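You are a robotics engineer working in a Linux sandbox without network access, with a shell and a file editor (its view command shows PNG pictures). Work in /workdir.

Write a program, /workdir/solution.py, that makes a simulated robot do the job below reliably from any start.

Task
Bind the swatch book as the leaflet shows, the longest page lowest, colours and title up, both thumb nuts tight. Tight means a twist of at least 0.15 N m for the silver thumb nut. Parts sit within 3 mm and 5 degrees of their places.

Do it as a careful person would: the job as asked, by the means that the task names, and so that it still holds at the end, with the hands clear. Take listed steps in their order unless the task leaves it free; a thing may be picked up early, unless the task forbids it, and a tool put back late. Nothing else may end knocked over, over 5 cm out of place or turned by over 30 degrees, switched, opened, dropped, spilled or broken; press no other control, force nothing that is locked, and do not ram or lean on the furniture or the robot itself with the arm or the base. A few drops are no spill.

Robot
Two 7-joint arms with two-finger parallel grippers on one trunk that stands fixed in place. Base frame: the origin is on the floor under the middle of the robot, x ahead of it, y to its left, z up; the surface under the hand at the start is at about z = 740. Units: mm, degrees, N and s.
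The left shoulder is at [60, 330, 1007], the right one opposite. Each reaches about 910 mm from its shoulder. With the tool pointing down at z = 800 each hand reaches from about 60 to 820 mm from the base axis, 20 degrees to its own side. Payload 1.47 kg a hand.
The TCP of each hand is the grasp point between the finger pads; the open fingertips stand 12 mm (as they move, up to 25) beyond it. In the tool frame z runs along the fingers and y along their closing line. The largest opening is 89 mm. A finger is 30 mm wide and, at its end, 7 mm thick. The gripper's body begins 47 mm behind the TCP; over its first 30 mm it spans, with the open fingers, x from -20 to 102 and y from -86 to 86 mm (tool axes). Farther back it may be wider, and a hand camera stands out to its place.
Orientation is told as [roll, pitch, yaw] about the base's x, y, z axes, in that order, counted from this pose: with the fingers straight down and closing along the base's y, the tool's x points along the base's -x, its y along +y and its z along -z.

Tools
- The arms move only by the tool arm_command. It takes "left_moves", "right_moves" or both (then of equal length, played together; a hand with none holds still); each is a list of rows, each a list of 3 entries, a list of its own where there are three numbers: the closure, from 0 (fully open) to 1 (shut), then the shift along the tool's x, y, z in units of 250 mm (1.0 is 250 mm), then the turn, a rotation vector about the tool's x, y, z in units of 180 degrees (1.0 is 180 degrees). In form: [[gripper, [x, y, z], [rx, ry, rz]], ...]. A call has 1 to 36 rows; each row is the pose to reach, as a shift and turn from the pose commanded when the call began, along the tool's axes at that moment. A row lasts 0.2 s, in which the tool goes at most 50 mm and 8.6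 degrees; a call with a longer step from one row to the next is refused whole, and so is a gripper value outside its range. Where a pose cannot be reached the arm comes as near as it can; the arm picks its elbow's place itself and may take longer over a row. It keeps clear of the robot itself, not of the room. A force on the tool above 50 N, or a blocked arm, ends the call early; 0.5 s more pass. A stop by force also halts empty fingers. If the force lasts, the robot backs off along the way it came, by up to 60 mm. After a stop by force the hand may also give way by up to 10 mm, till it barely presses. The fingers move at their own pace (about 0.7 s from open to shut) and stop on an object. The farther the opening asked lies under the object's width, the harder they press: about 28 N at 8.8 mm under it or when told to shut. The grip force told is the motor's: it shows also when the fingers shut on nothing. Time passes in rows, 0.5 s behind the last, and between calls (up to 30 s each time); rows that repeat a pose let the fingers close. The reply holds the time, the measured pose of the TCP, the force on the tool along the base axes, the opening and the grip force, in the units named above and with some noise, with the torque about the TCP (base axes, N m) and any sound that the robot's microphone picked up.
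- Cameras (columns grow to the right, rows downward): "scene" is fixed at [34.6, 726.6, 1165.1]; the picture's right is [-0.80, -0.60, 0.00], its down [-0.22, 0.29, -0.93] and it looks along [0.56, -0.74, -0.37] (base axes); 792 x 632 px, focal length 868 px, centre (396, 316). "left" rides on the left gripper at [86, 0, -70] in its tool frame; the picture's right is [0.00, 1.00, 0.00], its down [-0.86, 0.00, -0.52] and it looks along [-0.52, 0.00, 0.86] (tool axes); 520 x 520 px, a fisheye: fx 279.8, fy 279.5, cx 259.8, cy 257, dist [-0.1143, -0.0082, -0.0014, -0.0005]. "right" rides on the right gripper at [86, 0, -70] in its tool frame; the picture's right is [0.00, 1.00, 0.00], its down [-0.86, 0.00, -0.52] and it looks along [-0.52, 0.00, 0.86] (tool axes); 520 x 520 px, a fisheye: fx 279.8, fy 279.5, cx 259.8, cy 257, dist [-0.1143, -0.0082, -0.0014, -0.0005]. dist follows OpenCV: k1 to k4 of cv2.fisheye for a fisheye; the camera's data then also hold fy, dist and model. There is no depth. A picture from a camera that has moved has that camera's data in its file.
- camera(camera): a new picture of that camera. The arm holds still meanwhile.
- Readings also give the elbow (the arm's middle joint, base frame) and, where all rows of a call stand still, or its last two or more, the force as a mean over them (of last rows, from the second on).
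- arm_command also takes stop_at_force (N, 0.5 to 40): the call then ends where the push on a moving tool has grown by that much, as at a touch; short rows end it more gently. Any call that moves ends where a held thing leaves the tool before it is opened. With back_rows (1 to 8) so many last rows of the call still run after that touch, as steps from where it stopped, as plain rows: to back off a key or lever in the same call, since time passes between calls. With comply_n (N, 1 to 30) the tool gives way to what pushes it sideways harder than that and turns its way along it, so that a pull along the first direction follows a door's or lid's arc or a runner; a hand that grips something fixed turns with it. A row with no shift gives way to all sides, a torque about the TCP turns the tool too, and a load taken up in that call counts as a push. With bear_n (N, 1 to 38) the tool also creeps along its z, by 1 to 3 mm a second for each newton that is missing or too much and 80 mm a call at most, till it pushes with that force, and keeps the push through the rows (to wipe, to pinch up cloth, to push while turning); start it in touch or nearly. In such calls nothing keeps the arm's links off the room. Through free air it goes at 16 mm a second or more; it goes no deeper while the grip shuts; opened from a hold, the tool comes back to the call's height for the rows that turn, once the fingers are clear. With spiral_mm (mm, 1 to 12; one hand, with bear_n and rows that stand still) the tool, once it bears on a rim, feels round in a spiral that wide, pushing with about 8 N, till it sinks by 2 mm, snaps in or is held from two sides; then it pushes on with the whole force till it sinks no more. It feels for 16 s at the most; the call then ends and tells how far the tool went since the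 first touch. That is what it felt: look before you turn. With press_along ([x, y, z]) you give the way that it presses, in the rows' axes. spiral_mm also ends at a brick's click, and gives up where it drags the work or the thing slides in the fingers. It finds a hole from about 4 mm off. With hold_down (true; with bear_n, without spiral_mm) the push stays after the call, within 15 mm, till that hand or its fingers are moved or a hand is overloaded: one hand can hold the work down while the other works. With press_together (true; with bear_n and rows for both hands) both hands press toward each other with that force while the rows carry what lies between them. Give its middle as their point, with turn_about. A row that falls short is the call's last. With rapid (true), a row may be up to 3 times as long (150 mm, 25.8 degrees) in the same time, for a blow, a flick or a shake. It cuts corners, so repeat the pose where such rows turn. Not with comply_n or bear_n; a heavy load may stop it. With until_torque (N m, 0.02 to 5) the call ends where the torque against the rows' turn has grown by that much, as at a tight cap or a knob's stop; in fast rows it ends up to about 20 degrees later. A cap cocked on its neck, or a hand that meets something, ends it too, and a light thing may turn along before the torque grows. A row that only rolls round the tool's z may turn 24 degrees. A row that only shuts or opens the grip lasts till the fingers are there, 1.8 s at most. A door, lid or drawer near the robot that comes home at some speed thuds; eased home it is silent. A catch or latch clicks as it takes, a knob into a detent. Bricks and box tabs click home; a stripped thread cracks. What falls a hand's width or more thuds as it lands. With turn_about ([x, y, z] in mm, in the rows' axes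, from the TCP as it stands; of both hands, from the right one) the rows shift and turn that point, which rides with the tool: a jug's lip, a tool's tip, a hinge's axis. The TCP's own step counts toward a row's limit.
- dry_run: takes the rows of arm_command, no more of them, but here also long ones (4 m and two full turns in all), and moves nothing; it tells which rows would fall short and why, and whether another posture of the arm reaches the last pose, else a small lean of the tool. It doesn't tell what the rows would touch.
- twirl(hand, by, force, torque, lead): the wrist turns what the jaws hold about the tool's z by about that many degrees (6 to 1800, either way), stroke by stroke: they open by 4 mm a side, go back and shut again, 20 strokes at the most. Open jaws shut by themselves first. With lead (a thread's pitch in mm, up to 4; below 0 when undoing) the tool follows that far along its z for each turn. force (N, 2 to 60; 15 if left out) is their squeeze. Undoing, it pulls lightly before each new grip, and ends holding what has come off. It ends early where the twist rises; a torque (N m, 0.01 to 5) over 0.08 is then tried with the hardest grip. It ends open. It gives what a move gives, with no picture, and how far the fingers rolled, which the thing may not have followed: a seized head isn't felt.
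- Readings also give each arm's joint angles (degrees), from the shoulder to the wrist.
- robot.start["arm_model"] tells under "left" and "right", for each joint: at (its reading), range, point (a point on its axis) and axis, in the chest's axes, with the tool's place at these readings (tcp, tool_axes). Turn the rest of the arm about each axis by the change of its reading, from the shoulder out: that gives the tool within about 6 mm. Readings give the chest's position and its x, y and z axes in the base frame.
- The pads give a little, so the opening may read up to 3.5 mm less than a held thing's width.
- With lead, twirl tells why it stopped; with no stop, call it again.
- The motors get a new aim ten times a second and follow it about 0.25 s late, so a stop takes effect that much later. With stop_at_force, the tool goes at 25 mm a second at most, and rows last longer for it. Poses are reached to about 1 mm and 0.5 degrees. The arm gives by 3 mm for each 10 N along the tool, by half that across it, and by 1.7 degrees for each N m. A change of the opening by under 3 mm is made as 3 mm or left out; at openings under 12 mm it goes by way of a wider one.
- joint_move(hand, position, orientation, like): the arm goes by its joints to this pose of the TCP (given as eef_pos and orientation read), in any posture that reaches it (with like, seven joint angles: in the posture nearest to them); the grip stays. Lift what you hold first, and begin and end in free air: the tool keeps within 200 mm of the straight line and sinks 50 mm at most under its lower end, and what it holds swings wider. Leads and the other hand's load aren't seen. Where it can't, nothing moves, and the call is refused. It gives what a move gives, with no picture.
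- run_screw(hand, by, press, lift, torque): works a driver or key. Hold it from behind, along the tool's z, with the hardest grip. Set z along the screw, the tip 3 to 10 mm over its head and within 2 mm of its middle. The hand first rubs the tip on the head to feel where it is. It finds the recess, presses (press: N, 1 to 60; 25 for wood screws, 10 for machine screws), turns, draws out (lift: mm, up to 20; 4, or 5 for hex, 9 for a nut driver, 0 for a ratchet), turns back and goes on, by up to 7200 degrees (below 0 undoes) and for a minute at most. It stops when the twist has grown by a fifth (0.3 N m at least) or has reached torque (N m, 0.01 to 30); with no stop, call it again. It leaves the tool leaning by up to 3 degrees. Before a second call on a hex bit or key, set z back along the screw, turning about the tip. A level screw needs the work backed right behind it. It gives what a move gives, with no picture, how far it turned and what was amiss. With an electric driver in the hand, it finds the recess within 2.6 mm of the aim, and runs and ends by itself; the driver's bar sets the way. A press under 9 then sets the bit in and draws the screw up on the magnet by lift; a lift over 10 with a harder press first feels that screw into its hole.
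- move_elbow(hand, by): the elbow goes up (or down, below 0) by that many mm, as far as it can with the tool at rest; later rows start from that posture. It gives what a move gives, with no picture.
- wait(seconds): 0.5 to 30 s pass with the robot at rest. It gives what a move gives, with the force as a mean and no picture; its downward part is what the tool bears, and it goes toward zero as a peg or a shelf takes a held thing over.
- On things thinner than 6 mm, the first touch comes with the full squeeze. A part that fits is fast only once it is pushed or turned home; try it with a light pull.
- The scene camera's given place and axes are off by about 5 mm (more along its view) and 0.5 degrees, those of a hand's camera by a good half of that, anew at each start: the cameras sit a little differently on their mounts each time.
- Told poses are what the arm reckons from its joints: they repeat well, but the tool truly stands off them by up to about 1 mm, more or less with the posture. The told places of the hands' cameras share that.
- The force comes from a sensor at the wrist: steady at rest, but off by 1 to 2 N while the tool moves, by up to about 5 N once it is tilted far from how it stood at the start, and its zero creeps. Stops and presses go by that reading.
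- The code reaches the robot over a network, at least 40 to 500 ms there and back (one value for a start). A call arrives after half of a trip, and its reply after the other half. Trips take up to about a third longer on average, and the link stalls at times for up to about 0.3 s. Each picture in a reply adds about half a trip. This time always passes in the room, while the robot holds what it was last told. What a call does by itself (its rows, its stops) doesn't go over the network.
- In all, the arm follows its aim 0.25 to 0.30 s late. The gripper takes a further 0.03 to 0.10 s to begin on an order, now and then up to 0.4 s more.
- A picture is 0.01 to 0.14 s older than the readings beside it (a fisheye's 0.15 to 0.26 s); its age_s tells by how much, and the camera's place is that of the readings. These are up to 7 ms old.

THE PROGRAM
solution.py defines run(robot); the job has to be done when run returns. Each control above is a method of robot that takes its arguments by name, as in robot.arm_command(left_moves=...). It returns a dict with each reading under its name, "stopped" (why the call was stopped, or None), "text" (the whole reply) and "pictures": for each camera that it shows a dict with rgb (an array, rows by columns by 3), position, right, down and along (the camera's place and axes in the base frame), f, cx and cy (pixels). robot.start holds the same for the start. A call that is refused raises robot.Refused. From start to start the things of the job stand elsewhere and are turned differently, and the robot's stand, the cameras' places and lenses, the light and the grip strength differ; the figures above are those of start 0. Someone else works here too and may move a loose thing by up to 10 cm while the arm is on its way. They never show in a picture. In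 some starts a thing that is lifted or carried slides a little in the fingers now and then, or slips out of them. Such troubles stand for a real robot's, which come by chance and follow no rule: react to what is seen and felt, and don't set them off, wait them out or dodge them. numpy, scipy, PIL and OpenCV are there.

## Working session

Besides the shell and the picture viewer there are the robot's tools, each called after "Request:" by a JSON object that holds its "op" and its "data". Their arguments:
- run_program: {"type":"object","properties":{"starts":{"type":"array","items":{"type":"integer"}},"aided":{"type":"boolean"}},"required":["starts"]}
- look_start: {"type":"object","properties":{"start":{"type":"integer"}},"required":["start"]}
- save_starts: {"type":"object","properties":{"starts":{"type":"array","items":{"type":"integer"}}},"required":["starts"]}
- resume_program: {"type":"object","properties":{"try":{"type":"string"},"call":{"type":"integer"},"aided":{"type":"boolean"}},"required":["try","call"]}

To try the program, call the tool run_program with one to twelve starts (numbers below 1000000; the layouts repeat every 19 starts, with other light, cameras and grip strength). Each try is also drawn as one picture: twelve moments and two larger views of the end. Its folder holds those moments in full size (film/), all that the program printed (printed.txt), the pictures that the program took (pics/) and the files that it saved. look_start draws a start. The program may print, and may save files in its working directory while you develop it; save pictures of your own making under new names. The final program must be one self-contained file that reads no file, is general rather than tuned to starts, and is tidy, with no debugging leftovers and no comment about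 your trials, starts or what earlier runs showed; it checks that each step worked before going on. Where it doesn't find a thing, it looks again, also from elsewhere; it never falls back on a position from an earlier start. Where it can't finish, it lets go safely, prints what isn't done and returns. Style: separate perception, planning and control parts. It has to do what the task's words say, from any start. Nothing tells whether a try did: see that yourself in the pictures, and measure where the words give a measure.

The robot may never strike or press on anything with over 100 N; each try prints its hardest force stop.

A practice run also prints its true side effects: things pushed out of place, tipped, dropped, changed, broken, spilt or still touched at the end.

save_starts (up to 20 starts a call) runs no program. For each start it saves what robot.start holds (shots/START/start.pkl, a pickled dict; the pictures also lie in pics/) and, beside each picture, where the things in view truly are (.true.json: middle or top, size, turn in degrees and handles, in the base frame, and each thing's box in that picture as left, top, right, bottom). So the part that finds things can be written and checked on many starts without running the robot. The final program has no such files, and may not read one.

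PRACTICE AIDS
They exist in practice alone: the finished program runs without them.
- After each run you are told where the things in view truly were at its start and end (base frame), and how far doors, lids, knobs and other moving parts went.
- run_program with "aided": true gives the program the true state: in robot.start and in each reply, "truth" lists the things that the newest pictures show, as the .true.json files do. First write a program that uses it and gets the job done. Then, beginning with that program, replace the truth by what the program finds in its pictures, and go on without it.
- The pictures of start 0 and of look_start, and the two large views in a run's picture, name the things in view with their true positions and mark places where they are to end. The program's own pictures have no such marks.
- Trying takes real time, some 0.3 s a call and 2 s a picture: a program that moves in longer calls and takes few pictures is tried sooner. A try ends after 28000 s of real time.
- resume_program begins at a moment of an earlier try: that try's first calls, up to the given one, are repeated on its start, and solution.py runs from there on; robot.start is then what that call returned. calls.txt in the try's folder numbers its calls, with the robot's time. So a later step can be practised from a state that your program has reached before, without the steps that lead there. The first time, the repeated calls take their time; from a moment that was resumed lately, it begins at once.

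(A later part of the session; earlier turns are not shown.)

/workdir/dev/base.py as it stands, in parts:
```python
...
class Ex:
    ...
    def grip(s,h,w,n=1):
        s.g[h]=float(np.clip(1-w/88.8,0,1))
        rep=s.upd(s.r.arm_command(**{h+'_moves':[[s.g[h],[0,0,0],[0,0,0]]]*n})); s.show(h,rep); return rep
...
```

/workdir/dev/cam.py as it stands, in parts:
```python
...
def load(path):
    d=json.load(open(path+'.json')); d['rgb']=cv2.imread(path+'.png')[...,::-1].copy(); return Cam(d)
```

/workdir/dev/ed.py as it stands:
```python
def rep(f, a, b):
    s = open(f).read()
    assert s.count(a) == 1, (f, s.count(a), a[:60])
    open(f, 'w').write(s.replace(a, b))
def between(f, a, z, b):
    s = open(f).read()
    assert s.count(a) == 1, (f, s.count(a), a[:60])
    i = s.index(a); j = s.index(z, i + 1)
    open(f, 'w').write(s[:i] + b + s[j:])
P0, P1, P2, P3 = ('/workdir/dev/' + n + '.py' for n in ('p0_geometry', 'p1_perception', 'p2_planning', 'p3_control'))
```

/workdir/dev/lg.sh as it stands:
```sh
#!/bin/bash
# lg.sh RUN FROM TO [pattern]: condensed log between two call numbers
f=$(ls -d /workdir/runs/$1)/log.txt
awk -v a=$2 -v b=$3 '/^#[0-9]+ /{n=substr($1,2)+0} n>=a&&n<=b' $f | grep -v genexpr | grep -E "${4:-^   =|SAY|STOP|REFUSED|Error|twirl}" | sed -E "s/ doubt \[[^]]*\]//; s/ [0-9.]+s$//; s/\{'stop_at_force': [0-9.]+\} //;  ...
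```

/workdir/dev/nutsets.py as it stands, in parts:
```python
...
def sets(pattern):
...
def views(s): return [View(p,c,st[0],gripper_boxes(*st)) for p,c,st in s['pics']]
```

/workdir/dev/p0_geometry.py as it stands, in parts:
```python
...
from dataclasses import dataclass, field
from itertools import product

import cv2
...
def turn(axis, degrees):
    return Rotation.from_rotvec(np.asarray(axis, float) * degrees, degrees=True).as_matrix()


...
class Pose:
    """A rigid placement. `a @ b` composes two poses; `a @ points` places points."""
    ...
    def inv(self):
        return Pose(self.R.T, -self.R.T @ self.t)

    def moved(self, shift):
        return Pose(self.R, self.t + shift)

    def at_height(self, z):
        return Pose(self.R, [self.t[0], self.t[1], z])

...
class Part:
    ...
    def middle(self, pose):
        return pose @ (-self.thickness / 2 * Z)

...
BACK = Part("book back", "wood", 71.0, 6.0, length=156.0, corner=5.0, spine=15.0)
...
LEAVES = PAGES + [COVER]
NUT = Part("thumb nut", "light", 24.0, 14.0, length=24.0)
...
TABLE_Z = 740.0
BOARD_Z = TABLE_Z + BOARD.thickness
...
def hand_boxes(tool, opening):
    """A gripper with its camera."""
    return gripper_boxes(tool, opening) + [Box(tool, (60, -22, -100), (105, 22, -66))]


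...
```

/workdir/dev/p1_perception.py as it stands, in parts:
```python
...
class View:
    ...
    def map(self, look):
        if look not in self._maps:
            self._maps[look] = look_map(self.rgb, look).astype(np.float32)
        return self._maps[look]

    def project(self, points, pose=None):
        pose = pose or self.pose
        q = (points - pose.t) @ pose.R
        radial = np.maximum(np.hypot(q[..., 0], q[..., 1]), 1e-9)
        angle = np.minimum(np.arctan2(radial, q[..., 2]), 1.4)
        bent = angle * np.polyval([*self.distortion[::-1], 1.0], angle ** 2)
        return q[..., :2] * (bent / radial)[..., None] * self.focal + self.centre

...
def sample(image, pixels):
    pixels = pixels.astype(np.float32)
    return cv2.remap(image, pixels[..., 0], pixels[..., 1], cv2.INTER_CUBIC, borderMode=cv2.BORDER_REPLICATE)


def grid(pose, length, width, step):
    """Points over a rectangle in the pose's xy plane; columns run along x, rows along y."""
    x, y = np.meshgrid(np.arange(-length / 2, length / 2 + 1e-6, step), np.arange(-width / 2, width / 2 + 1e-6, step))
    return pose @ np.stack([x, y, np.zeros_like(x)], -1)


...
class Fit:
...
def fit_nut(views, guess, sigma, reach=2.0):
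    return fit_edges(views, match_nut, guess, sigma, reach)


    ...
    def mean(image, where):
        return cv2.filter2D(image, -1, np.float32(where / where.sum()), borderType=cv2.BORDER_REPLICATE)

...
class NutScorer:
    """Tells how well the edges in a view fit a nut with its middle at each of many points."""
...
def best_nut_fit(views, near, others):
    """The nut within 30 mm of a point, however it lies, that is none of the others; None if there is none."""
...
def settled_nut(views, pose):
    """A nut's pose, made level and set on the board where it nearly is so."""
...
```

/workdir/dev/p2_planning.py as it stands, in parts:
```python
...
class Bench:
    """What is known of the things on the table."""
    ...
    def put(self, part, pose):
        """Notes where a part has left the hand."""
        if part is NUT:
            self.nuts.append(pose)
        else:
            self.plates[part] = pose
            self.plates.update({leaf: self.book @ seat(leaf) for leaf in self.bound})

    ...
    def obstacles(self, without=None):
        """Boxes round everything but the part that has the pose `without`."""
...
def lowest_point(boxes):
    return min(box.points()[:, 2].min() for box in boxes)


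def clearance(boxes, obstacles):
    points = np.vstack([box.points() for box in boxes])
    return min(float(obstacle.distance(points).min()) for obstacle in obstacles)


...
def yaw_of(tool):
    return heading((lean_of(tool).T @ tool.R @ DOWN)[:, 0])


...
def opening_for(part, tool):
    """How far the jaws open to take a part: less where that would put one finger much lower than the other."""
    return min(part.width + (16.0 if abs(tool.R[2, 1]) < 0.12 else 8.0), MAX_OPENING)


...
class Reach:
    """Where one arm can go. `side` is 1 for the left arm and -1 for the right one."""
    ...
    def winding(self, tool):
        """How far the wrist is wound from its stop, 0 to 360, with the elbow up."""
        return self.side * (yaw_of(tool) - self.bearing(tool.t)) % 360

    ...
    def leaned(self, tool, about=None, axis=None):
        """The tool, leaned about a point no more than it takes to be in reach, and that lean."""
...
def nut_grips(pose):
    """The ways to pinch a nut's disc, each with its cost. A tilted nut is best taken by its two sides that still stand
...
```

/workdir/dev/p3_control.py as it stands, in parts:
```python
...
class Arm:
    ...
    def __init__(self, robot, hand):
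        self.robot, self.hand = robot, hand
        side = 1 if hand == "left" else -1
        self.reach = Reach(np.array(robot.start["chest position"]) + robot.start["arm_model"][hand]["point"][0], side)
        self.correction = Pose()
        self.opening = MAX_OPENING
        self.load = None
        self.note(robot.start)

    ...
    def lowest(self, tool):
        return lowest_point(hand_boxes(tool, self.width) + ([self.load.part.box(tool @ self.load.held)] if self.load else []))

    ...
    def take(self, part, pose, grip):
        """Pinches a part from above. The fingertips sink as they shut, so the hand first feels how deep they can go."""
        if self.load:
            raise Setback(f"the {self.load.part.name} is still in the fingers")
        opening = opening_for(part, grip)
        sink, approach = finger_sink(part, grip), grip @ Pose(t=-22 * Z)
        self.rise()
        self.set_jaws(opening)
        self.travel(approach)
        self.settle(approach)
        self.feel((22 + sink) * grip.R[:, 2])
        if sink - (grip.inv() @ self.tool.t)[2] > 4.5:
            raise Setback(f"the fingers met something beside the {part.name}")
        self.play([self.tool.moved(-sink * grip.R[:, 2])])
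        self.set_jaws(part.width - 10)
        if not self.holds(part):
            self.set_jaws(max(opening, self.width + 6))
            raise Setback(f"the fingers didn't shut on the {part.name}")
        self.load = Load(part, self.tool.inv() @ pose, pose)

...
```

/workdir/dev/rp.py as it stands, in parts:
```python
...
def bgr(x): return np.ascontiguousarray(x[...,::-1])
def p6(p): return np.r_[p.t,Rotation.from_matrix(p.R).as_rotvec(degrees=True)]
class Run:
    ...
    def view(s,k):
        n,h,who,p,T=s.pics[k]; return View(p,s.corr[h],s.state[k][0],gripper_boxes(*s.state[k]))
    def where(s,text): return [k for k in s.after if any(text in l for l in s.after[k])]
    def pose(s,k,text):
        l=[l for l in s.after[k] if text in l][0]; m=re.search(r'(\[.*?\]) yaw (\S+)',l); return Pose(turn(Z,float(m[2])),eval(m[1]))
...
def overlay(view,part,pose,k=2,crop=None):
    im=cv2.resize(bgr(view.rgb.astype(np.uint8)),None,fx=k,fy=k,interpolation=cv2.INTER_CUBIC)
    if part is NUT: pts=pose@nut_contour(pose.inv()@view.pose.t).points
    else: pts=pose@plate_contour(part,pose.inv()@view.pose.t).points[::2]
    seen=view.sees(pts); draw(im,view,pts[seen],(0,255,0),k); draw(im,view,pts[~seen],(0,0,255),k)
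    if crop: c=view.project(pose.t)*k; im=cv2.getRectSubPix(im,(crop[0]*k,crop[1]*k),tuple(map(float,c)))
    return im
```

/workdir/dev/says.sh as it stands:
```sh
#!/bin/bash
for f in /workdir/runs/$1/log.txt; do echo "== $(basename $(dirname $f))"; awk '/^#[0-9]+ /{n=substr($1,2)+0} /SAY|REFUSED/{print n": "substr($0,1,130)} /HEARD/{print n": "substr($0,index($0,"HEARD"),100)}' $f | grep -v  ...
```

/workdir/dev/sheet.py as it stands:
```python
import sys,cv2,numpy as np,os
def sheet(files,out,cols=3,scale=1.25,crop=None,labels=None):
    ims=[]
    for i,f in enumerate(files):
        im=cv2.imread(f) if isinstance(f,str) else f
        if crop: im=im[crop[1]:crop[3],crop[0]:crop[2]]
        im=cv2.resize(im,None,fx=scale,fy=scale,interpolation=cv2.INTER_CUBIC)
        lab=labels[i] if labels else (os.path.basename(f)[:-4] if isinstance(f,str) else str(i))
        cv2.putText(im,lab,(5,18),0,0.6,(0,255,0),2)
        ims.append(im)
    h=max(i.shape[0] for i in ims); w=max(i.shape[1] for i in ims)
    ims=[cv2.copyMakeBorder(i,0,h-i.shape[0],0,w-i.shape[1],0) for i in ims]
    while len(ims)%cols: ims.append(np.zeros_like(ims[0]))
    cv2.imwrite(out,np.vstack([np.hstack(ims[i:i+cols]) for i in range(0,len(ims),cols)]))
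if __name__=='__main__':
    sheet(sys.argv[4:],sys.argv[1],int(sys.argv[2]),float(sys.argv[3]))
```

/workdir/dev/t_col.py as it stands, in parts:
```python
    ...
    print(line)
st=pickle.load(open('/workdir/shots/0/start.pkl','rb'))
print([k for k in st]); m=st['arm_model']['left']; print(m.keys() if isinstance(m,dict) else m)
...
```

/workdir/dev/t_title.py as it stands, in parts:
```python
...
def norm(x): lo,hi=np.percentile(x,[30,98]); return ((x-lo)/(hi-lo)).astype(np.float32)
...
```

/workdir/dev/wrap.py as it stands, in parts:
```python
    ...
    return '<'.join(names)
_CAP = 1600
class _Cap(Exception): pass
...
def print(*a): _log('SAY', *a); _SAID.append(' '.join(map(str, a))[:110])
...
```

```bash
cd /workdir/dev && W=150 ./lg.sh 016_start116 230 740 'SAY|upright_nuts|small_things|best_nut_fit|HEARD|let_go' | cut -c1-150 | head -70; W=150 ./lg.sh 016_start125 280 400 'SAY|best_nut_fit|feel<take|upright'
```

```text
#251 t390 r 1 set_jaws<let_go pos [666.7 52.4 791.4] rpy [2.9 -0.3 -77.1] w 35.5 F [-0.2 0.8 -0.1] J [32 62 0 50 -1 64 -69]
#252 t392 r 3 move<rise<let_go pos [666.0 52.0 817.1] rpy [2.9 -0.3 -77.1] w 35.5 F [-0.4 1.0 -0.3] J [32 60 0 49 -1 67 -69]
   = best_nut_fit<examine_nut [494.7 329.4 758.5] yaw -68.6 tilt 4.1 out 0.84 marks 1.00 n 126
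SAY To tighten the left thumb nut: the thumb nut slipped out of the fingers
   = best_nut_fit<examine_nut [527.8 255.1 745.3] yaw 175.5 tilt 178.8 out 0.89 marks 1.00 n 173
   = best_nut_fit<examine_nut [527.3 254.7 747.0] yaw -169.1 tilt 179.4 out 0.81 marks 0.82 n 265
#308 t500 l 1 set_jaws<let_go<put_down<place<lay_aside<fetch_nut pos [522.3 256.3 772.4] rpy [0.3 63.2 168.3] w 32.9 F [1.0 0.8 -0.4] J [34 53 -27 150
#309 t501 l 4 move<rise<let_go<put_down<place<lay_aside pos [521.8 256.2 816.7] rpy [-0.2 62.8 167.8] w 32.9 F [0.3 0.3 -0.2] J [37 41 -31 156 -8 -77 
   = best_nut_fit<examine_nut None
   = best_nut_fit<examine_nut None
SAY To tighten the left thumb nut: the nut isn't where it was
   = upright_nuts<find_nuts [[560.0 21.0]]
   = small_things<find_nuts [[546.0 247.0]]
   = best_nut_fit<examine_nut [551.2 244.7 761.9] yaw -39.0 tilt 48.4 out 0.53 marks 0.22 n 154
   = best_nut_fit<examine_nut None
   = best_nut_fit<examine_nut [556.7 19.5 758.9] yaw -140.0 tilt 2.4 out 0.94 marks 0.93 n 128
   = upright_nuts<find_nuts [[667.0 114.0]]
   = small_things<find_nuts [[545.0 249.0] [843.0 25.0] [778.0 53.0]]
   = best_nut_fit<examine_nut [551.5 244.8 759.1] yaw 83.9 tilt 91.0 out 0.59 marks 0.60 n 177
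   = best_nut_fit<examine_nut None
   = best_nut_fit<examine_nut [869.6 51.1 766.7] yaw 21.0 tilt 152.5 out 0.51 marks 0.02 n 177
   = best_nut_fit<examine_nut None
   = best_nut_fit<examine_nut None
   = best_nut_fit<examine_nut None
   = upright_nuts<find_nuts [[648.0 112.0]]
   = small_things<find_nuts [[538.0 242.0]]
   = best_nut_fit<examine_nut [552.0 245.8 757.1] yaw 88.9 tilt 92.1 out 0.58 marks 0.75 n 172
   = best_nut_fit<examine_nut None
   = best_nut_fit<examine_nut None
   = best_nut_fit<examine_nut None
   = best_nut_fit<examine_nut None
   = best_nut_fit<examine_nut None
   = upright_nuts<find_nuts [[663.0 124.0] [670.0 83.0]]
   = small_things<find_nuts [[547.0 244.0] [570.0 -357.0] [826.0 -209.0]]
   = best_nut_fit<examine_nut [551.3 244.4 759.1] yaw 85.3 tilt 91.6 out 0.55 marks 0.75 n 177
   = best_nut_fit<examine_nut None
   = best_nut_fit<examine_nut None
   = best_nut_fit<examine_nut None
   = best_nut_fit<examine_nut None
   = best_nut_fit<examine_nut None
   = upright_nuts<find_nuts [[647.0 117.0] [652.0 88.0]]
   = small_things<find_nuts [[455.0 181.0] [539.0 242.0] [510.0 -76.0]]
   = best_nut_fit<examine_nut None
   = best_nut_fit<examine_nut None
   = best_nut_fit<examine_nut [552.1 245.2 757.2] yaw 100.2 tilt 91.3 out 0.53 marks 0.25 n 172
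   = best_nut_fit<examine_nut None
   = best_nut_fit<examine_nut None
   = best_nut_fit<examine_nut None
SAY To tighten the right thumb nut: no loose thumb nut was found
   = upright_nuts<find_nuts [[667.0 114.0]]
   = small_things<find_nuts [[546.0 250.0] [853.0 16.0] [786.0 46.0]]
   = best_nut_fit<examine_nut [551.7 244.8 759.6] yaw 80.0 tilt 90.1 out 0.63 marks 0.78 n 177
   = best_nut_fit<examine_nut None
   = best_nut_fit<examine_nut [894.2 2.2 783.6] yaw -82.8 tilt 83.6 out 0.56 marks 0.56 n 152
   = best_nut_fit<examine_nut None
   = best_nut_fit<examine_nut None
   = best_nut_fit<examine_nut None
   = upright_nuts<find_nuts [[648.0 111.0]]
   = small_things<find_nuts [[538.0 243.0]]
   = best_nut_fit<examine_nut [551.8 244.9 758.1] yaw 72.6 tilt 89.1 out 0.60 marks 0.33 n 179
   = best_nut_fit<examine_nut [551.2 244.9 759.6] yaw 60.5 tilt 85.9 out 0.50 marks 0.29 n 253
   = best_nut_fit<examine_nut [551.9 245.2 758.0] yaw 93.1 tilt 91.6 out 0.53 marks 0.59 n 173
   = best_nut_fit<examine_nut [551.6 244.8 760.0] yaw 63.5 tilt 88.0 out 0.52 marks 0.52 n 233
#674 t1407 l 1 set_jaws<let_go<put_down<place<lay_aside<fetch_nut pos [542.0 156.6 776.3] rpy [0.1 38.0 154.5] w 32.4 F [0.8 0.1 0.3] J [-25 37 52 142
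#675 t1409 l 4 move<rise<let_go<put_down<place<lay_aside pos [541.8 156.8 820.7] rpy [0.1 38.0 154.5] w 32.4 F [0.9 0.3 0.3] J [-27 25 56 144 42 -24 -
   = best_nut_fit<examine_nut [552.4 149.7 762.1] yaw -153.7 tilt 3.0 out 0.93 marks 1.00 n 126
   = best_nut_fit<examine_nut [757.6 -11.2 759.3] yaw 3.5 tilt 2.0 out 0.91 marks 1.00 n 130
#309 t605 r 15 feel<take<pick<fetch_nut pos [752.3 -13.2 777.7] rpy [8.6 -10.3 -15.6] w 31.6 F [1.2 0.5 -0.1] J [14 67 22 49 -25 53 -131] STOP stopped
SAY To tighten the right thumb nut: the fingers met something beside the thumb nut
   = upright_nuts<find_nuts [[665.0 -40.0] [756.0 -10.0]]
   = best_nut_fit<examine_nut [757.5 -11.1 759.4] yaw -78.7 tilt 2.5 out 0.92 marks 1.00 n 129
   = best_nut_fit<examine_nut [757.5 -11.1 759.3] yaw -78.2 tilt 2.4 out 0.89 marks 1.00 n 129
#340 t661 r 15 feel<take<pick<fetch_nut pos [753.2 -13.7 777.2] rpy [12.0 -4.2 -45.3] w 31.6 F [0.7 0.5 -0.3] J [13 69 24 46 -27 55 -101] STOP stopped
SAY To tighten the right thumb nut: the fingers met something beside the thumb nut
   = upright_nuts<find_nuts [[665.0 -39.0] [756.0 -10.0]]
   = best_nut_fit<examine_nut [757.4 -11.1 759.7] yaw 141.5 tilt 3.4 out 0.91 marks 1.00 n 129
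   = best_nut_fit<examine_nut [757.8 -11.3 759.1] yaw 177.5 tilt 3.8 out 0.93 marks 1.00 n 128
#374 t720 r 16 feel<take<pick<fetch_nut pos [752.7 -13.5 775.4] rpy [1.4 12.8 -149.9] w 40.5 F [0.6 0.5 0.1] J [17 67 16 48 -18 52 1] STOP stopped in 
   = best_nut_fit<examine_nut [705.8 -81.9 760.4] yaw 156.3 tilt 2.1 out 0.91 marks 1.00 n 127
#395 t757 r 16 feel<take<pick<fetch_nut pos [705.3 -81.8 776.0] rpy [0.0 -0.3 -89.8] w 40.0 F [0.9 0.3 -0.6] J [7 61 25 58 -24 64 -58]
```

```bash
cd /workdir/dev && cat nutsets.py; cat > b.py <<'E'
from rp import *
r=Run('016_start116')
ks=r.where('best_nut_fit<examine_nut [551.')
print(ks)
ims=[]
for k in (ks[1],ks[3]):
    vs=[r.view(j) for j in (k-1,k,k+1)]
    f=best_nut_fit(vs[:2],np.array([546,248,755.]),[])
    g=fit_nut(vs,f.pose,(5,5,5,20,20,20),1.2)
    print(p6(f.pose),f.outline,NUT.middle(f.pose),'|',p6(g.pose),g.outline,g.marks,g.count,NUT.middle(g.pose))
    for v in vs:
        ims.append(overlay(v,NUT,g.pose,4,(64,64)))
    for v in vs:
        ims.append(overlay(v,NUT,g.pose.moved([0,0,0]),4,(64,64))*0+cv2.getRectSubPix(cv2.resize(bgr(v.rgb.astype(np.uint8)),None,fx=4,fy=4,interpolation=cv2.INTER_CUBIC),(256,256),tuple(map(float,v.project(g.pose.t)*4))))
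sheet(ims,"/workdir/v/a.png",6,1)
E
python b.py
```

```text
from rp import *
def sets(pattern):
    out=[]
    for d in sorted(glob.glob('/workdir/runs/'+pattern)):
        r=Run(d.split('/')[-1]); cur=[]
        for k in range(len(r.pics)):
            if 'examine_nut' not in r.pics[k][2]: continue
            L=[l for l in r.after[k] if 'best_nut_fit' in l]
            if not L: cur=[k]; continue
            cur=cur+[k]
            if len(cur)==3: out.pop()
            m=re.search(r'(\[.*?\]) yaw (\S+) tilt (\S+)',L[0])
            out.append(dict(run=d.split('/')[-1],ks=cur,pics=[(r.pics[j][3],r.corr[r.pics[j][1]],r.state[j]) for j in cur],near=r.state[cur[1]][0].t*(1,1,0)+(0,0,757),old=m and (np.array(eval(m[1])),float(m[3])),truth=r.pics[k][4]))
    return out
def views(s): return [View(p,c,st[0],gripper_boxes(*st)) for p,c,st in s['pics']]
[59, 71, 93, 116, 127, 128, 130, 131]
[551.64 244.76 759.65  10.83  88.06  -7.71] 0.6052534356238736 [544.79 246.2  759.49] | [551.46 245.05 759.5   16.16  88.69  -0.63] 0.5049802261030573 0.6 254 [544.58 246.35 759.52]
[551.67 244.81 759.69  15.88  88.24  -2.57] 0.6558205511751054 [544.82 246.25 759.65] | [551.6  245.13 759.66  18.64  88.38   2.21] 0.5382045136500837 0.6324382662773133 253 [544.72 246.41 759.69]
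```

View /workdir/v/a.png

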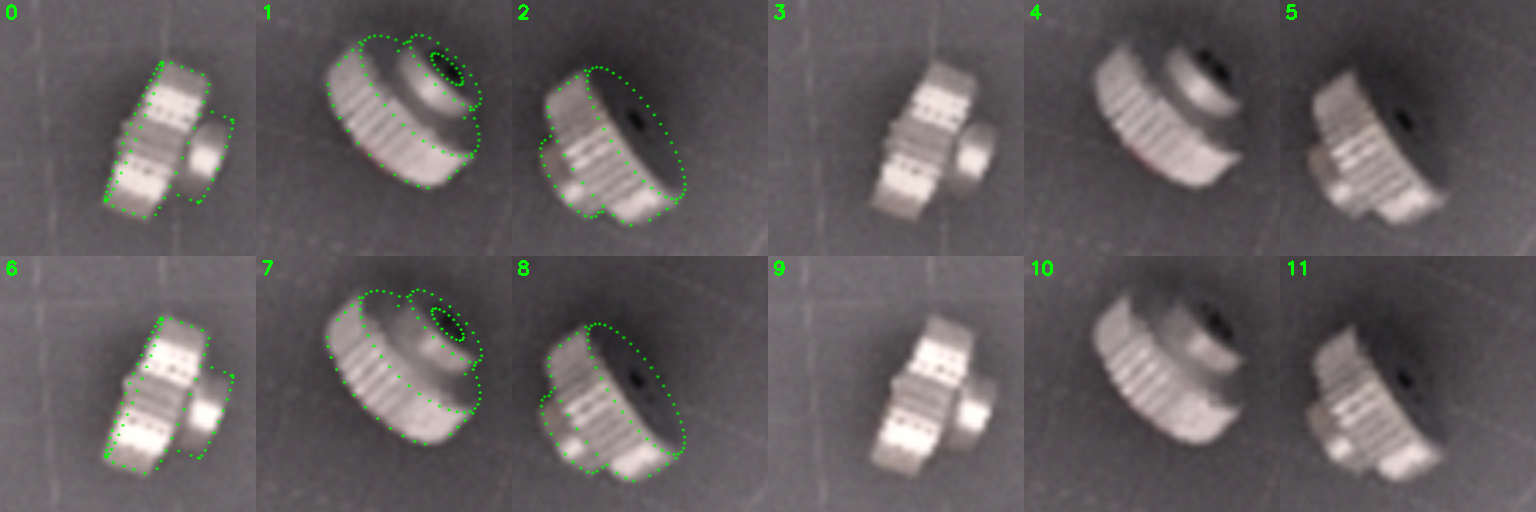

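```bash
cd /workdir/dev && nproc && cat > b.py <<'E'
from nutsets import *
from multiprocessing import Pool
cv2.setNumThreads(1)
S=[s for s in sets('015_*')+sets('016_start116') if len(s['ks'])==3]
def raw(views, near, others):
    middles = np.vstack([grid(Pose(t=near).at_height(z), 60, 60, 1.0) for z in np.arange(TABLE_Z + 4, BOARD_Z + 40, 1.5)])
    scorers, guesses = [NutScorer(view, middles) for view in views], []
    for tilt in range(0, 181, 12):
        for way in np.linspace(0, 360, int(24 * np.sin(np.radians(tilt))) + 1, endpoint=False):
            pose = Pose(turn(Z, way) @ turn(Y, tilt), near) @ Pose(t=NUT.thickness / 2 * Z)
            scores = sum(scorer.scores(pose) for scorer in scorers)
            guesses.append((scores.max(), pose.moved(middles.reshape(-1, 3)[scores.argmax()] - near)))
    guesses.sort(key=lambda guess: -guess[0])
    fits = [fit_nut(views, guess, (5, 5, 5, 20, 20, 20), 1.2) for _, guess in guesses[:6]]
    return max(fits,key=lambda fit: (fit.outline + fit.marks / 2) * fit.count ** 0.25), guesses[0][0]
def job(i):
    s=S[i]; vs=views(s); f,sc=raw(vs,s['near'],[])
    T=[np.array(t['centre']) for t in s['truth'] if 'thumb nut' in t['name']] if s['truth'] else [np.array([544.7,246.3,759.6])]
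    d=min([np.linalg.norm(NUT.middle(f.pose)-t) for t in T]+[999]); dn=min([np.abs(s['near']-t)[:2].max() for t in T]+[999])
    rgb=np.array([sample(v.rgb,v.project(grid(Pose(t=NUT.middle(f.pose)),8,8,2))).reshape(-1,3) for v in vs])
    chroma=(np.ptp(rgb,axis=-1)/(rgb.mean(-1)+10)).mean()
    return s['run'],s['ks'][0],d,dn,f.outline,f.marks,f.count,sc,NUT.middle(f.pose)[2],f.pose.tilt,chroma
with Pool(4) as p: R=p.map(job,range(len(S)))
pickle.dump(R,open('r.pkl','wb'))
print(len(R))
fmt=lambda r:f"{r[0]} {r[1]} d{r[2]:.0f} dn{r[3]:.0f} out {r[4]:.2f} m {r[5]:.2f} n {r[6]} sc {r[7]:.2f} z {r[8]:.0f} t {r[9]:.0f} ch {r[10]:.2f}"
print('true'); [print(fmt(r)) for r in sorted([r for r in R if r[2]<4],key=lambda r:r[4])[:12]]
print('false',sum(r[2]>=4 for r in R)); [print(fmt(r)) for r in sorted([r for r in R if r[2]>=4],key=lambda r:-r[4])[:14]]
E
time python b.py
```

```text
2
222
true
015_start110 50 d3 dn34 out 0.30 m 0.92 n 282 sc 4.26 z 756 t 154 ch 0.02
015_start109 100 d3 dn35 out 0.30 m 0.93 n 296 sc 3.86 z 756 t 157 ch 0.03
015_start95 53 d3 dn35 out 0.40 m 0.77 n 293 sc 3.58 z 755 t 157 ch 0.04
015_start107 111 d4 dn34 out 0.41 m 0.73 n 284 sc 2.96 z 770 t 151 ch 0.07
015_start99 50 d2 dn34 out 0.41 m 0.98 n 293 sc 4.06 z 756 t 164 ch 0.04
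016_start116 92 d1 dn3 out 0.42 m 0.74 n 251 sc 2.67 z 759 t 84 ch 0.10
015_start110 128 d1 dn6 out 0.42 m 0.69 n 272 sc 2.97 z 759 t 87 ch 0.03
016_start116 58 d0 dn1 out 0.44 m 0.82 n 256 sc 2.77 z 760 t 96 ch 0.09
015_start109 66 d1 dn33 out 0.45 m 1.00 n 276 sc 3.85 z 755 t 169 ch 0.03
016_start116 129 d0 dn0 out 0.46 m 0.84 n 258 sc 2.83 z 760 t 94 ch 0.09
016_start116 106 d1 dn5 out 0.46 m 0.40 n 254 sc 2.40 z 759 t 88 ch 0.09
015_start98 75 d1 dn5 out 0.46 m 1.00 n 248 sc 2.99 z 760 t 84 ch 0.08
false 47
015_start96 86 d62 dn23 out 0.89 m 1.00 n 268 sc 5.59 z 754 t 180 ch 0.03
015_start96 119 d230 dn229 out 0.85 m 1.00 n 268 sc 7.20 z 754 t 179 ch 0.04
016_start116 48 d20 dn28 out 0.81 m 0.83 n 266 sc 6.96 z 754 t 179 ch 0.08
015_start96 116 d227 dn220 out 0.81 m 1.00 n 269 sc 6.35 z 758 t 159 ch 0.04
015_start96 113 d227 dn227 out 0.79 m 0.95 n 270 sc 6.12 z 758 t 159 ch 0.05
015_start107 108 d46 dn37 out 0.69 m 0.28 n 190 sc 2.75 z 757 t 7 ch 1.07
015_start96 93 d68 dn67 out 0.61 m 0.55 n 271 sc 2.38 z 760 t 90 ch 0.04
015_start96 98 d68 dn68 out 0.61 m 0.47 n 252 sc 2.55 z 759 t 90 ch 0.05
015_start96 81 d244 dn239 out 0.60 m 0.71 n 268 sc 2.49 z 759 t 88 ch 0.05
015_start96 101 d68 dn67 out 0.57 m 0.67 n 271 sc 2.39 z 759 t 89 ch 0.04
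015_start107 65 d5 dn8 out 0.54 m 0.54 n 236 sc 2.44 z 759 t 87 ch 0.05
015_start107 47 d71 dn60 out 0.54 m 0.15 n 244 sc 2.92 z 757 t 78 ch 0.25
015_start101 55 d56 dn57 out 0.52 m 0.10 n 228 sc 3.01 z 757 t 76 ch 0.25
015_start99 106 d51 dn43 out 0.50 m 0.21 n 244 sc 3.26 z 760 t 101 ch 0.20
real	4m22.357s
user	8m37.067s
sys	0m1.468s
```

```bash
cd /workdir/dev && python - <<'E'
import pickle,numpy as np
R=pickle.load(open('r.pkl','rb'))
f=lambda r:f"d{r[2]:.0f}/{r[3]:.0f} o{r[4]:.2f} m{r[5]:.2f} z{r[8]:.0f} t{r[9]:.0f} c{r[10]:.2f}"
print(' | '.join(f(r) for r in sorted([r for r in R if r[2]>=4],key=lambda r:-r[4])[14:36]))
T=[r for r in R if r[2]<4]
print('true chroma',np.round(sorted(r[10] for r in T)[-8:],2),'marks',np.round(sorted(r[5] for r in T)[:8],2))
print('side',np.round(sorted(r[4] for r in T if 75<r[9]<105),2))
E
```

```text
d54/48 o0.49 m0.49 z747 t80 c0.25 | d283/252 o0.49 m0.00 z761 t60 c0.53 | d201/211 o0.45 m0.15 z767 t125 c0.55 | d58/49 o0.44 m0.28 z760 t88 c0.62 | d14/39 o0.43 m0.38 z744 t61 c0.08 | d42/44 o0.43 m0.36 z762 t84 c0.65 | d132/135 o0.43 m0.17 z758 t99 c0.21 | d45/57 o0.42 m0.10 z777 t126 c0.53 | d80/53 o0.41 m0.41 z761 t73 c0.31 | d15/36 o0.40 m0.55 z746 t59 c0.17 | d20/38 o0.40 m0.60 z744 t66 c0.25 | d33/8 o0.39 m0.18 z748 t83 c0.25 | d12/10 o0.38 m0.25 z772 t64 c0.04 | d226/186 o0.38 m0.16 z768 t60 c0.49 | d42/64 o0.38 m0.14 z759 t116 c0.57 | d15/38 o0.38 m0.70 z746 t58 c0.14 | d6/33 o0.37 m0.41 z765 t88 c0.08 | d240/198 o0.37 m0.53 z759 t65 c0.49 | d89/87 o0.37 m0.08 z759 t60 c0.48 | d4/34 o0.36 m0.93 z755 t157 c0.04 | d353/268 o0.31 m0.01 z778 t37 c0.10 | d301/322 o0.30 m0.17 z753 t115 c0.32
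true chroma [0.09 0.09 0.1  0.1  0.11 0.15 0.18 0.22] marks [0.11 0.19 0.24 0.3  0.34 0.35 0.35 0.35]
side [0.42 0.42 0.44 0.46 0.46 0.46 0.47 0.47 0.47 0.48 0.48 0.48 0.48 0.49
 0.5  0.51 0.51 0.51 0.51 0.52 0.52 0.52 0.53 0.53 0.53 0.53 0.53 0.53
 0.54 0.54 0.55 0.55 0.55 0.56 0.56 0.56 0.56 0.56 0.57 0.57 0.58 0.58
 0.58 0.59 0.59 0.59 0.59 0.6  0.6  0.63 0.63 0.64 0.64 0.67 0.68 0.75
 0.77]
```

```bash
cd /workdir/dev && cat > a.py <<'E'
from ed import *
between(P1,'def best_nut_fit(views, near, others):','def settled_nut(','''def tint(views, points):
    """How far from grey the views are, on average, at each point of a grid."""
    colours = np.array([sample(view.rgb, view.project(points)) for view in views])
    return np.mean(np.ptp(colours, axis=-1) / (np.abs(colours.mean(-1)) + 10), axis=0)


def nut_likeness(views, fit):
    """A nut mirrors the board, so that half of its outline may be missing; but it is always grey."""
    return fit.outline - tint(views, grid(Pose(t=NUT.middle(fit.pose)), 8, 8, 2.0)).mean()


def nut_fit_near(views, near, others):
    """What is most like a nut, however it lies, within 30 mm of a point and away from the other nuts."""
    middles = np.vstack([grid(Pose(t=near).at_height(z), 60, 60, 1.0) for z in np.arange(TABLE_Z + 4, BOARD_Z + 40, 1.5)])
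    vacant = np.all([np.linalg.norm((middles - other)[..., :2], axis=-1) > 14 for other in others], axis=0)
    weights = vacant * np.clip(1.2 - tint(views, middles), 0.5, 1)
    scorers, guesses = [NutScorer(view, middles) for view in views], []
    for tilt in range(0, 181, 12):
        for way in np.linspace(0, 360, int(24 * np.sin(np.radians(tilt))) + 1, endpoint=False):
            pose = Pose(turn(Z, way) @ turn(Y, tilt), near) @ Pose(t=NUT.thickness / 2 * Z)
            scores = weights * sum(scorer.scores(pose) for scorer in scorers)
            guesses.append((scores.max(), pose.moved(middles.reshape(-1, 3)[scores.argmax()] - near)))
    guesses.sort(key=lambda guess: -guess[0])
    fits = [fit_nut(views, guess, (5, 5, 5, 20, 20, 20), 1.2) for _, guess in guesses[:6]]
    return max(fits, key=lambda fit: (nut_likeness(views, fit) + fit.marks / 2) * fit.count ** 0.25)


def best_nut_fit(views, near, others):
    """The nut near a point that is none of the others, or None."""
    fit = nut_fit_near(views, near, others)
    if np.linalg.norm((NUT.middle(fit.pose) - near)[:2]) > 18:
        fit = nut_fit_near(views, NUT.middle(fit.pose), others)
    return fit if nut_likeness(views, fit) > 0.33 and fit.count > 80 else None


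''')
E
python a.py && cat > b.py <<'E'
from nutsets import *
from multiprocessing import Pool
cv2.setNumThreads(1)
S=[s for s in sets('015_*')+sets('016_start116') if len(s['ks'])==3]
def job(i):
    s=S[i]; vs=views(s); near=s['near']
    f=nut_fit_near(vs,near,[]); again=np.linalg.norm((NUT.middle(f.pose) - near)[:2]) > 18
    if again: f=nut_fit_near(vs,NUT.middle(f.pose),[])
    T=[(np.array(t['centre']),t['tilt']) for t in s['truth'] if 'thumb nut' in t['name']] if s['truth'] else [(np.array([544.7,246.3,759.6]),90),(np.array([527.3,254.7,755]),180)]
    d,tt=min([(np.linalg.norm(NUT.middle(f.pose)-t),a) for t,a in T]+[(999,0)]); dn=min([np.abs(near-t)[:2].max() for t,_ in T]+[999])
    return s['run'],s['ks'][0],d,dn,nut_likeness(vs,f),f.marks,f.count,tt,NUT.middle(f.pose)[2],f.pose.tilt,f.outline
with Pool(2) as p: R=p.map(job,range(len(S)))
pickle.dump(R,open('r.pkl','wb'))
f=lambda r:f"{r[0][9:]}:{r[1]} d{r[2]:.0f}/{r[3]:.0f} L{r[4]:.2f} m{r[5]:.2f} z{r[8]:.0f} t{r[9]:.0f}/{r[7]}"
print('true',sum(r[2]<4 for r in R),' | '.join(f(r) for r in sorted([r for r in R if r[2]<4],key=lambda r:r[4])[:8]))
print('badtilt',' | '.join(f(r) for r in R if r[2]<4 and abs(r[9]-r[7])>10))
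print('false',' | '.join(f(r) for r in sorted([r for r in R if r[2]>=4],key=lambda r:-r[4])[:20]))
E
time python b.py
```

```text
true 186 116:92 d1/3 L0.32 m0.74 z759 t84/90 | 116:58 d0/1 L0.35 m0.82 z760 t96/90 | 100:108 d1/23 L0.35 m0.45 z759 t58/90 | 116:106 d1/5 L0.37 m0.40 z759 t88/90 | 116:129 d0/0 L0.37 m0.84 z760 t94/90 | 116:81 d1/6 L0.38 m0.62 z760 t84/90 | 98:75 d1/5 L0.38 m1.00 z760 t84/90 | 116:70 d1/2 L0.39 m0.40 z759 t93/90
badtilt 100:108 d1/23 L0.35 m0.45 z759 t58/90 | 101:67 d3/7 L0.45 m0.34 z757 t54/90 | 107:91 d3/7 L0.47 m0.37 z759 t46/90 | 112:93 d2/2 L0.47 m0.35 z758 t49/90 | 98:86 d3/0 L0.49 m0.24 z758 t46/90 | 99:41 d2/10 L0.41 m0.30 z758 t60/94
false 96:86 d62/23 L0.83 m1.00 z754 t179/90 | 96:119 d230/229 L0.81 m1.00 z754 t179/90 | 96:106 d227/211 L0.80 m1.00 z758 t159/90 | 96:116 d227/220 L0.77 m1.00 z758 t159/90 | 96:113 d227/227 L0.74 m0.95 z758 t159/90 | 96:93 d68/67 L0.56 m0.55 z760 t90/90 | 96:98 d68/68 L0.56 m0.47 z759 t90/90 | 96:81 d244/239 L0.55 m0.71 z759 t88/90 | 96:101 d68/67 L0.53 m0.67 z759 t89/90 | 107:65 d5/8 L0.49 m0.54 z759 t87/90 | 107:102 d12/10 L0.34 m0.25 z772 t64/90 | 107:97 d188/149 L0.32 m0.09 z750 t120/159 | 99:106 d51/43 L0.30 m0.21 z760 t101/90 | 107:47 d71/60 L0.29 m0.15 z757 t78/180 | 109:55 d131/135 L0.29 m0.22 z758 t100/0 | 96:72 d26/8 L0.29 m0.00 z763 t83/90 | 112:40 d78/47 L0.28 m0.10 z774 t94/157 | 95:107 d87/64 L0.27 m0.11 z776 t61/0 | 99:56 d54/48 L0.24 m0.49 z747 t80/180 | 107:94 d227/186 L0.24 m0.36 z787 t96/159
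real	6m12.789s
user	11m54.662s
sys	0m1.350s
```

```bash
cd /workdir/dev && cp p1_perception.py /tmp/p1_before.py && cat > a.py <<'E'
from ed import *
between(P1,'    scorers, guesses = [NutScorer(view, middles) for view in views], []','    return max(fits, key=lambda fit: (nut_likeness','''    scorers = [NutScorer(view, middles) for view in views]

    def placed(tilt, way):
        pose = Pose(turn(Z, way) @ turn(Y, tilt), near) @ Pose(t=NUT.thickness / 2 * Z)
        scores = weights * sum(scorer.scores(pose) for scorer in scorers)
        return scores.max(), pose.moved(middles.reshape(-1, 3)[scores.argmax()] - near)

    guesses = []
    for tilt in range(0, 181, 15):
        ways = np.linspace(0, 360, int(30 * np.sin(np.radians(tilt))) + 1, endpoint=False)
        guesses += nlargest(2, (placed(tilt, way) for way in ways), key=itemgetter(0))
    fits = [fit_nut(views, guess, (5, 5, 5, 20, 20, 20), 1.2) for _, guess in nlargest(12, guesses, key=itemgetter(0))]
''')
rep(P0,'from itertools import product\n','from heapq import nlargest\nfrom itertools import product\nfrom operator import itemgetter\n')
E
python a.py && sed -i 's/\[:20\]))$/[9:18]))/' b.py && time python b.py
```

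```text
true 187 98:83 d3/5 L0.26 m0.88 z762 t105/90 | 110:100 d2/8 L0.33 m0.80 z762 t104/90 | 116:126 d2/6 L0.34 m0.46 z761 t102/90 | 98:94 d1/1 L0.35 m0.67 z761 t102/90 | 116:81 d1/6 L0.37 m0.58 z760 t89/90 | 116:52 d1/5 L0.37 m0.49 z759 t92/90 | 116:106 d1/5 L0.37 m0.24 z758 t90/90 | 98:75 d1/5 L0.39 m1.00 z760 t81/90
badtilt 100:70 d2/11 L0.40 m0.43 z758 t49/90 | 100:80 d3/11 L0.50 m0.59 z758 t55/90 | 101:49 d3/12 L0.51 m0.74 z763 t100/90 | 110:100 d2/8 L0.33 m0.80 z762 t104/90 | 98:83 d3/5 L0.26 m0.88 z762 t105/90 | 98:94 d1/1 L0.35 m0.67 z761 t102/90 | 99:41 d2/10 L0.43 m0.36 z758 t59/94 | 116:126 d2/6 L0.34 m0.46 z761 t102/90
false 109:77 d6/8 L0.53 m0.56 z760 t90/90 | 99:106 d53/43 L0.36 m0.08 z749 t101/90 | 112:40 d76/47 L0.35 m0.41 z770 t91/157 | 107:97 d202/149 L0.34 m0.30 z774 t76/159 | 109:55 d134/135 L0.32 m0.25 z756 t81/0 | 116:87 d226/252 L0.31 m0.27 z768 t106/90 | 96:72 d26/8 L0.31 m0.03 z760 t83/90 | 99:56 d56/48 L0.30 m0.00 z761 t79/180 | 101:55 d53/57 L0.30 m0.18 z762 t104/180
real	6m35.157s
user	12m40.502s
sys	0m1.202s
```

```bash
cd /workdir/dev && cp /tmp/p1_before.py p1_perception.py && cat > a.py <<'E'
from ed import *
rep(P0,'from heapq import nlargest\nfrom itertools import product\nfrom operator import itemgetter\n','from itertools import product\n')
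E
python a.py && cat > b.py <<'E'
from rp import *
st=pickle.load(open('/workdir/shots/0/start.pkl','rb'))
R=[Reach(np.array(st['chest position'])+st['arm_model'][h]['point'][0],s) for h,s in (('left',1),('right',-1))]
b=Bench(); b.board=Pose(turn(Z,-100),(613,-79,748)); b.plates[BACK]=Pose(turn(Z,-100),(620,-81,754)); b.bound=list(LEAVES); b.put(BACK,b.book)
pose=Pose(t=(757.5,-11,762)); reach=R[1]; obstacles=b.obstacles(pose)
for tool,cost in nut_grips(pose):
    tool=reach.leaned(tool,NUT.middle(pose))[0]; slant=abs(tool.R[:,1]@pose.R[:,2])*12; tool=tool@Pose(t=slant*Z)
    bx=hand_boxes(tool,opening_for(NUT,tool))
    print(f"{yaw_of(tool):.0f}: s{slant:.1f} r{clearance(bx,obstacles):.0f} w{reach.winding(tool):.0f} low{lowest_point(bx):.0f}",end=' | ')
E
python b.py;  W=170 ./lg.sh 016_start125 373 382 'take|let_go|put_down' | sed -E 's/ F \[.*//'
```

```text
180: s1.1 r0 w205 low745 | -165: s0.4 r0 w190 low747 | -150: s0.3 r6 w175 low748 | -135: s0.9 r0 w160 low746 | -120: s1.6 r1 w145 low744 | -105: s2.1 r4 w130 low743 | -90: s2.5 r1 w115 low743 | -75: s2.7 r1 w100 low743 | -60: s2.7 r6 w85 low743 | -45: s2.5 r12 w70 low743 | -30: s2.2 r16 w55 low743 | -15: s1.7 r21 w40 low744 | -0: s1.1 r16 w25 low745 | 15: s0.4 r12 w10 low747 | 30: s0.3 r6 w355 low748 | 45: s0.9 r0 w340 low746 | 60: s1.6 r1 w325 low744 | 75: s2.1 r4 w310 low743 | 90: s2.5 r1 w295 low743 | 105: s2.7 r1 w280 low743 | 120: s2.7 r6 w265 low743 | 135: s2.5 r0 w250 low743 | 150: s2.2 r0 w235 low743 | 165: s1.7 r0 w220 low744 | #373 t717 r 1 settle<take<pick<fetch_nut pos [748.4 -15.4 795.1] rpy [1.4 12.9 -149.9] w 40.5
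#374 t720 r 16 feel<take<pick<fetch_nut pos [752.7 -13.5 775.4] rpy [1.4 12.8 -149.9] w 40.5
#375 t721 r 1 take<pick<fetch_nut pos [752.6 -13.2 776.3] rpy [1.4 12.9 -149.9] w 40.5
#376 t723 r 1 set_jaws<take<pick<fetch_nut pos [752.6 -13.1 776.3] rpy [1.4 12.9 -149.6] w 23.2
#378 t727 r 3 put_down<place<lay_aside<fetch_nut pos [701.0 -82.4 822.1] rpy [1.1 12.9 -166.2] w 23.2
#379 t729 r 3 put_down<place<lay_aside<fetch_nut pos [700.8 -82.0 799.5] rpy [1.6 13.0 -166.1] w 23.2
#380 t733 r 20 feel<put_down<place<lay_aside<fetch_nut pos [701.1 -82.3 776.4] rpy [1.6 13.0 -166.1] w 23.2
#381 t734 r 1 set_jaws<let_go<put_down<place<lay_aside<fetch_nut pos [701.1 -82.3 776.4] rpy [1.6 13.0 -166.1] w 32.4
#382 t736 r 4 move<rise<let_go<put_down<place<lay_aside pos [700.6 -82.4 820.1] rpy [1.6 13.0 -166.1] w 32.4
```

```bash
cd /workdir/dev && cat > a.py <<'E'
from ed import *
rep(P3,'''        if sink - (grip.inv() @ self.tool.t)[2] > 4.5:
''','''        if sink - (grip.inv() @ self.tool.t)[2] > 4.5 and self.lowest(self.tool) > BOARD_Z + 1:
''')
E
python a.py; sed -i 's/^_CAP = 1600/_CAP = 2400/' wrap.py; ./says.sh '016*' | cut -c1-110 | grep -v "^==" ; for s in 114 123 118; do W=130 ./lg.sh 016_start$s 230 500 'SAY|best_nut_fit|upright_nuts|small_things'; done; W=120 ./lg.sh 016_start116 262 290 'SAY|take|travel|rise' | sed -E 's/ rpy.* w/ w/; s/ F \[.*//'
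```

```text
341: SAY To tighten the right thumb nut: the fingers didn't shut on the thumb nut
275: SAY To tighten the left thumb nut: the thumb nut slipped out of the fingers
324: SAY To tighten the left thumb nut: the nut isn't where it was
590: SAY To tighten the right thumb nut: no loose thumb nut was found
223: SAY To tighten the left thumb nut: the thumb nut slipped out of the fingers
307: SAY To tighten the right thumb nut: the fingers didn't shut on the thumb nut
309: SAY To tighten the right thumb nut: the fingers met something beside the thumb nut
340: SAY To tighten the right thumb nut: the fingers met something beside the thumb nut
   = best_nut_fit<examine_nut [392.7 175.4 755.0] yaw 7.5 tilt 10.2 out 0.82 marks 1.00 n 190
   = best_nut_fit<examine_nut [441.1 184.3 761.8] yaw -135.2 tilt 1.7 out 0.92 marks 1.00 n 127
   = best_nut_fit<examine_nut [670.7 306.3 761.5] yaw -73.1 tilt 2.2 out 0.91 marks 1.00 n 127
SAY To tighten the right thumb nut: the fingers didn't shut on the thumb nut
   = upright_nuts<find_nuts [[602.0 139.0]]
   = small_things<find_nuts [[717.0 68.0] [677.0 4.0]]
   = best_nut_fit<examine_nut None
   = best_nut_fit<examine_nut None
   = best_nut_fit<examine_nut None
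   = best_nut_fit<examine_nut None
   = upright_nuts<find_nuts [[665.0 226.0] [578.0 131.0]]
   = small_things<find_nuts [[671.0 226.0]]
   = best_nut_fit<examine_nut [665.3 226.4 761.0] yaw 148.9 tilt 2.9 out 0.92 marks 1.00 n 127
   = best_nut_fit<examine_nut [665.4 226.2 761.6] yaw -76.9 tilt 1.1 out 0.87 marks 1.00 n 128
   = best_nut_fit<examine_nut [485.5 169.8 761.7] yaw -157.4 tilt 4.1 out 0.92 marks 1.00 n 127
SAY The swatch book is bound.
   = best_nut_fit<examine_nut [631.1 61.4 760.8] yaw -66.9 tilt 2.5 out 0.85 marks 0.97 n 127
SAY To tighten the right thumb nut: the fingers didn't shut on the thumb nut
   = upright_nuts<find_nuts [[610.0 160.0] [555.0 178.0] [563.0 159.0]]
   = small_things<find_nuts [[616.0 161.0] [685.0 96.0] [658.0 20.0]]
   = best_nut_fit<examine_nut [609.9 158.6 762.1] yaw 138.1 tilt 2.3 out 0.93 marks 1.00 n 127
   = best_nut_fit<examine_nut [610.1 158.5 761.8] yaw 66.6 tilt 2.2 out 0.91 marks 1.00 n 128
   = best_nut_fit<examine_nut [631.0 58.5 761.3] yaw 9.9 tilt 1.7 out 0.90 marks 1.00 n 127
SAY The swatch book is bound.
   = best_nut_fit<examine_nut [549.5 2.5 761.8] yaw -157.1 tilt 3.9 out 0.95 marks 1.00 n 125
   = best_nut_fit<examine_nut [726.3 159.5 760.7] yaw 79.6 tilt 3.1 out 0.92 marks 1.00 n 127
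   = best_nut_fit<examine_nut [514.3 163.3 761.7] yaw -79.0 tilt 3.4 out 0.93 marks 1.00 n 128
SAY The swatch book is bound.
#262 t408 l 1 look_from<examine_nut<fetch_nut pos [480.1 368.0 862.7] w 88.3
#265 t412 l 10 look_from<examine_nut<fetch_nut pos [495.5 321.0 842.4] w 88.3
#268 t417 l 1 set_jaws<take<pick<fetch_nut pos [495.2 321.0 842.3] w 40.1
#269 t420 l 9 take<pick<fetch_nut pos [495.0 330.0 815.7] w 39.6
#270 t421 l 2 take<pick<fetch_nut pos [494.4 329.3 795.9] w 39.6
#271 t425 l 16 feel<take<pick<fetch_nut pos [494.4 329.3 771.8] w 39.6
#272 t426 l 1 take<pick<fetch_nut pos [494.5 329.0 773.2] w 39.6
#273 t427 l 1 set_jaws<take<pick<fetch_nut pos [494.7 329.4 773.4] w 23.5
#274 t429 l 4 move<rise<pick<fetch_nut pos [494.1 329.7 819.7] w 23.5
#275 t431 l 20 arrive<gauge_nut<start_nut pos [530.8 274.0 820.1] w 13.7
SAY To tighten the left thumb nut: the thumb nut slipped out of the fingers
#280 t444 l 7 look_from<locate<locate_book pos [668.7 52.2 829.8] w 88.8
#281 t446 l 1 look_from<locate<locate_book pos [668.3 53.0 827.0] w 88.8
#284 t450 l 7 look_from<examine_nut<fetch_nut pos [518.9 321.3 862.4] w 88.8
#287 t455 l 10 look_from<examine_nut<fetch_nut pos [530.7 273.9 842.3] w 88.8
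#290 t463 l 20 look_from<examine_nut<fetch_nut pos [530.3 273.9 842.1] w 88.8
```

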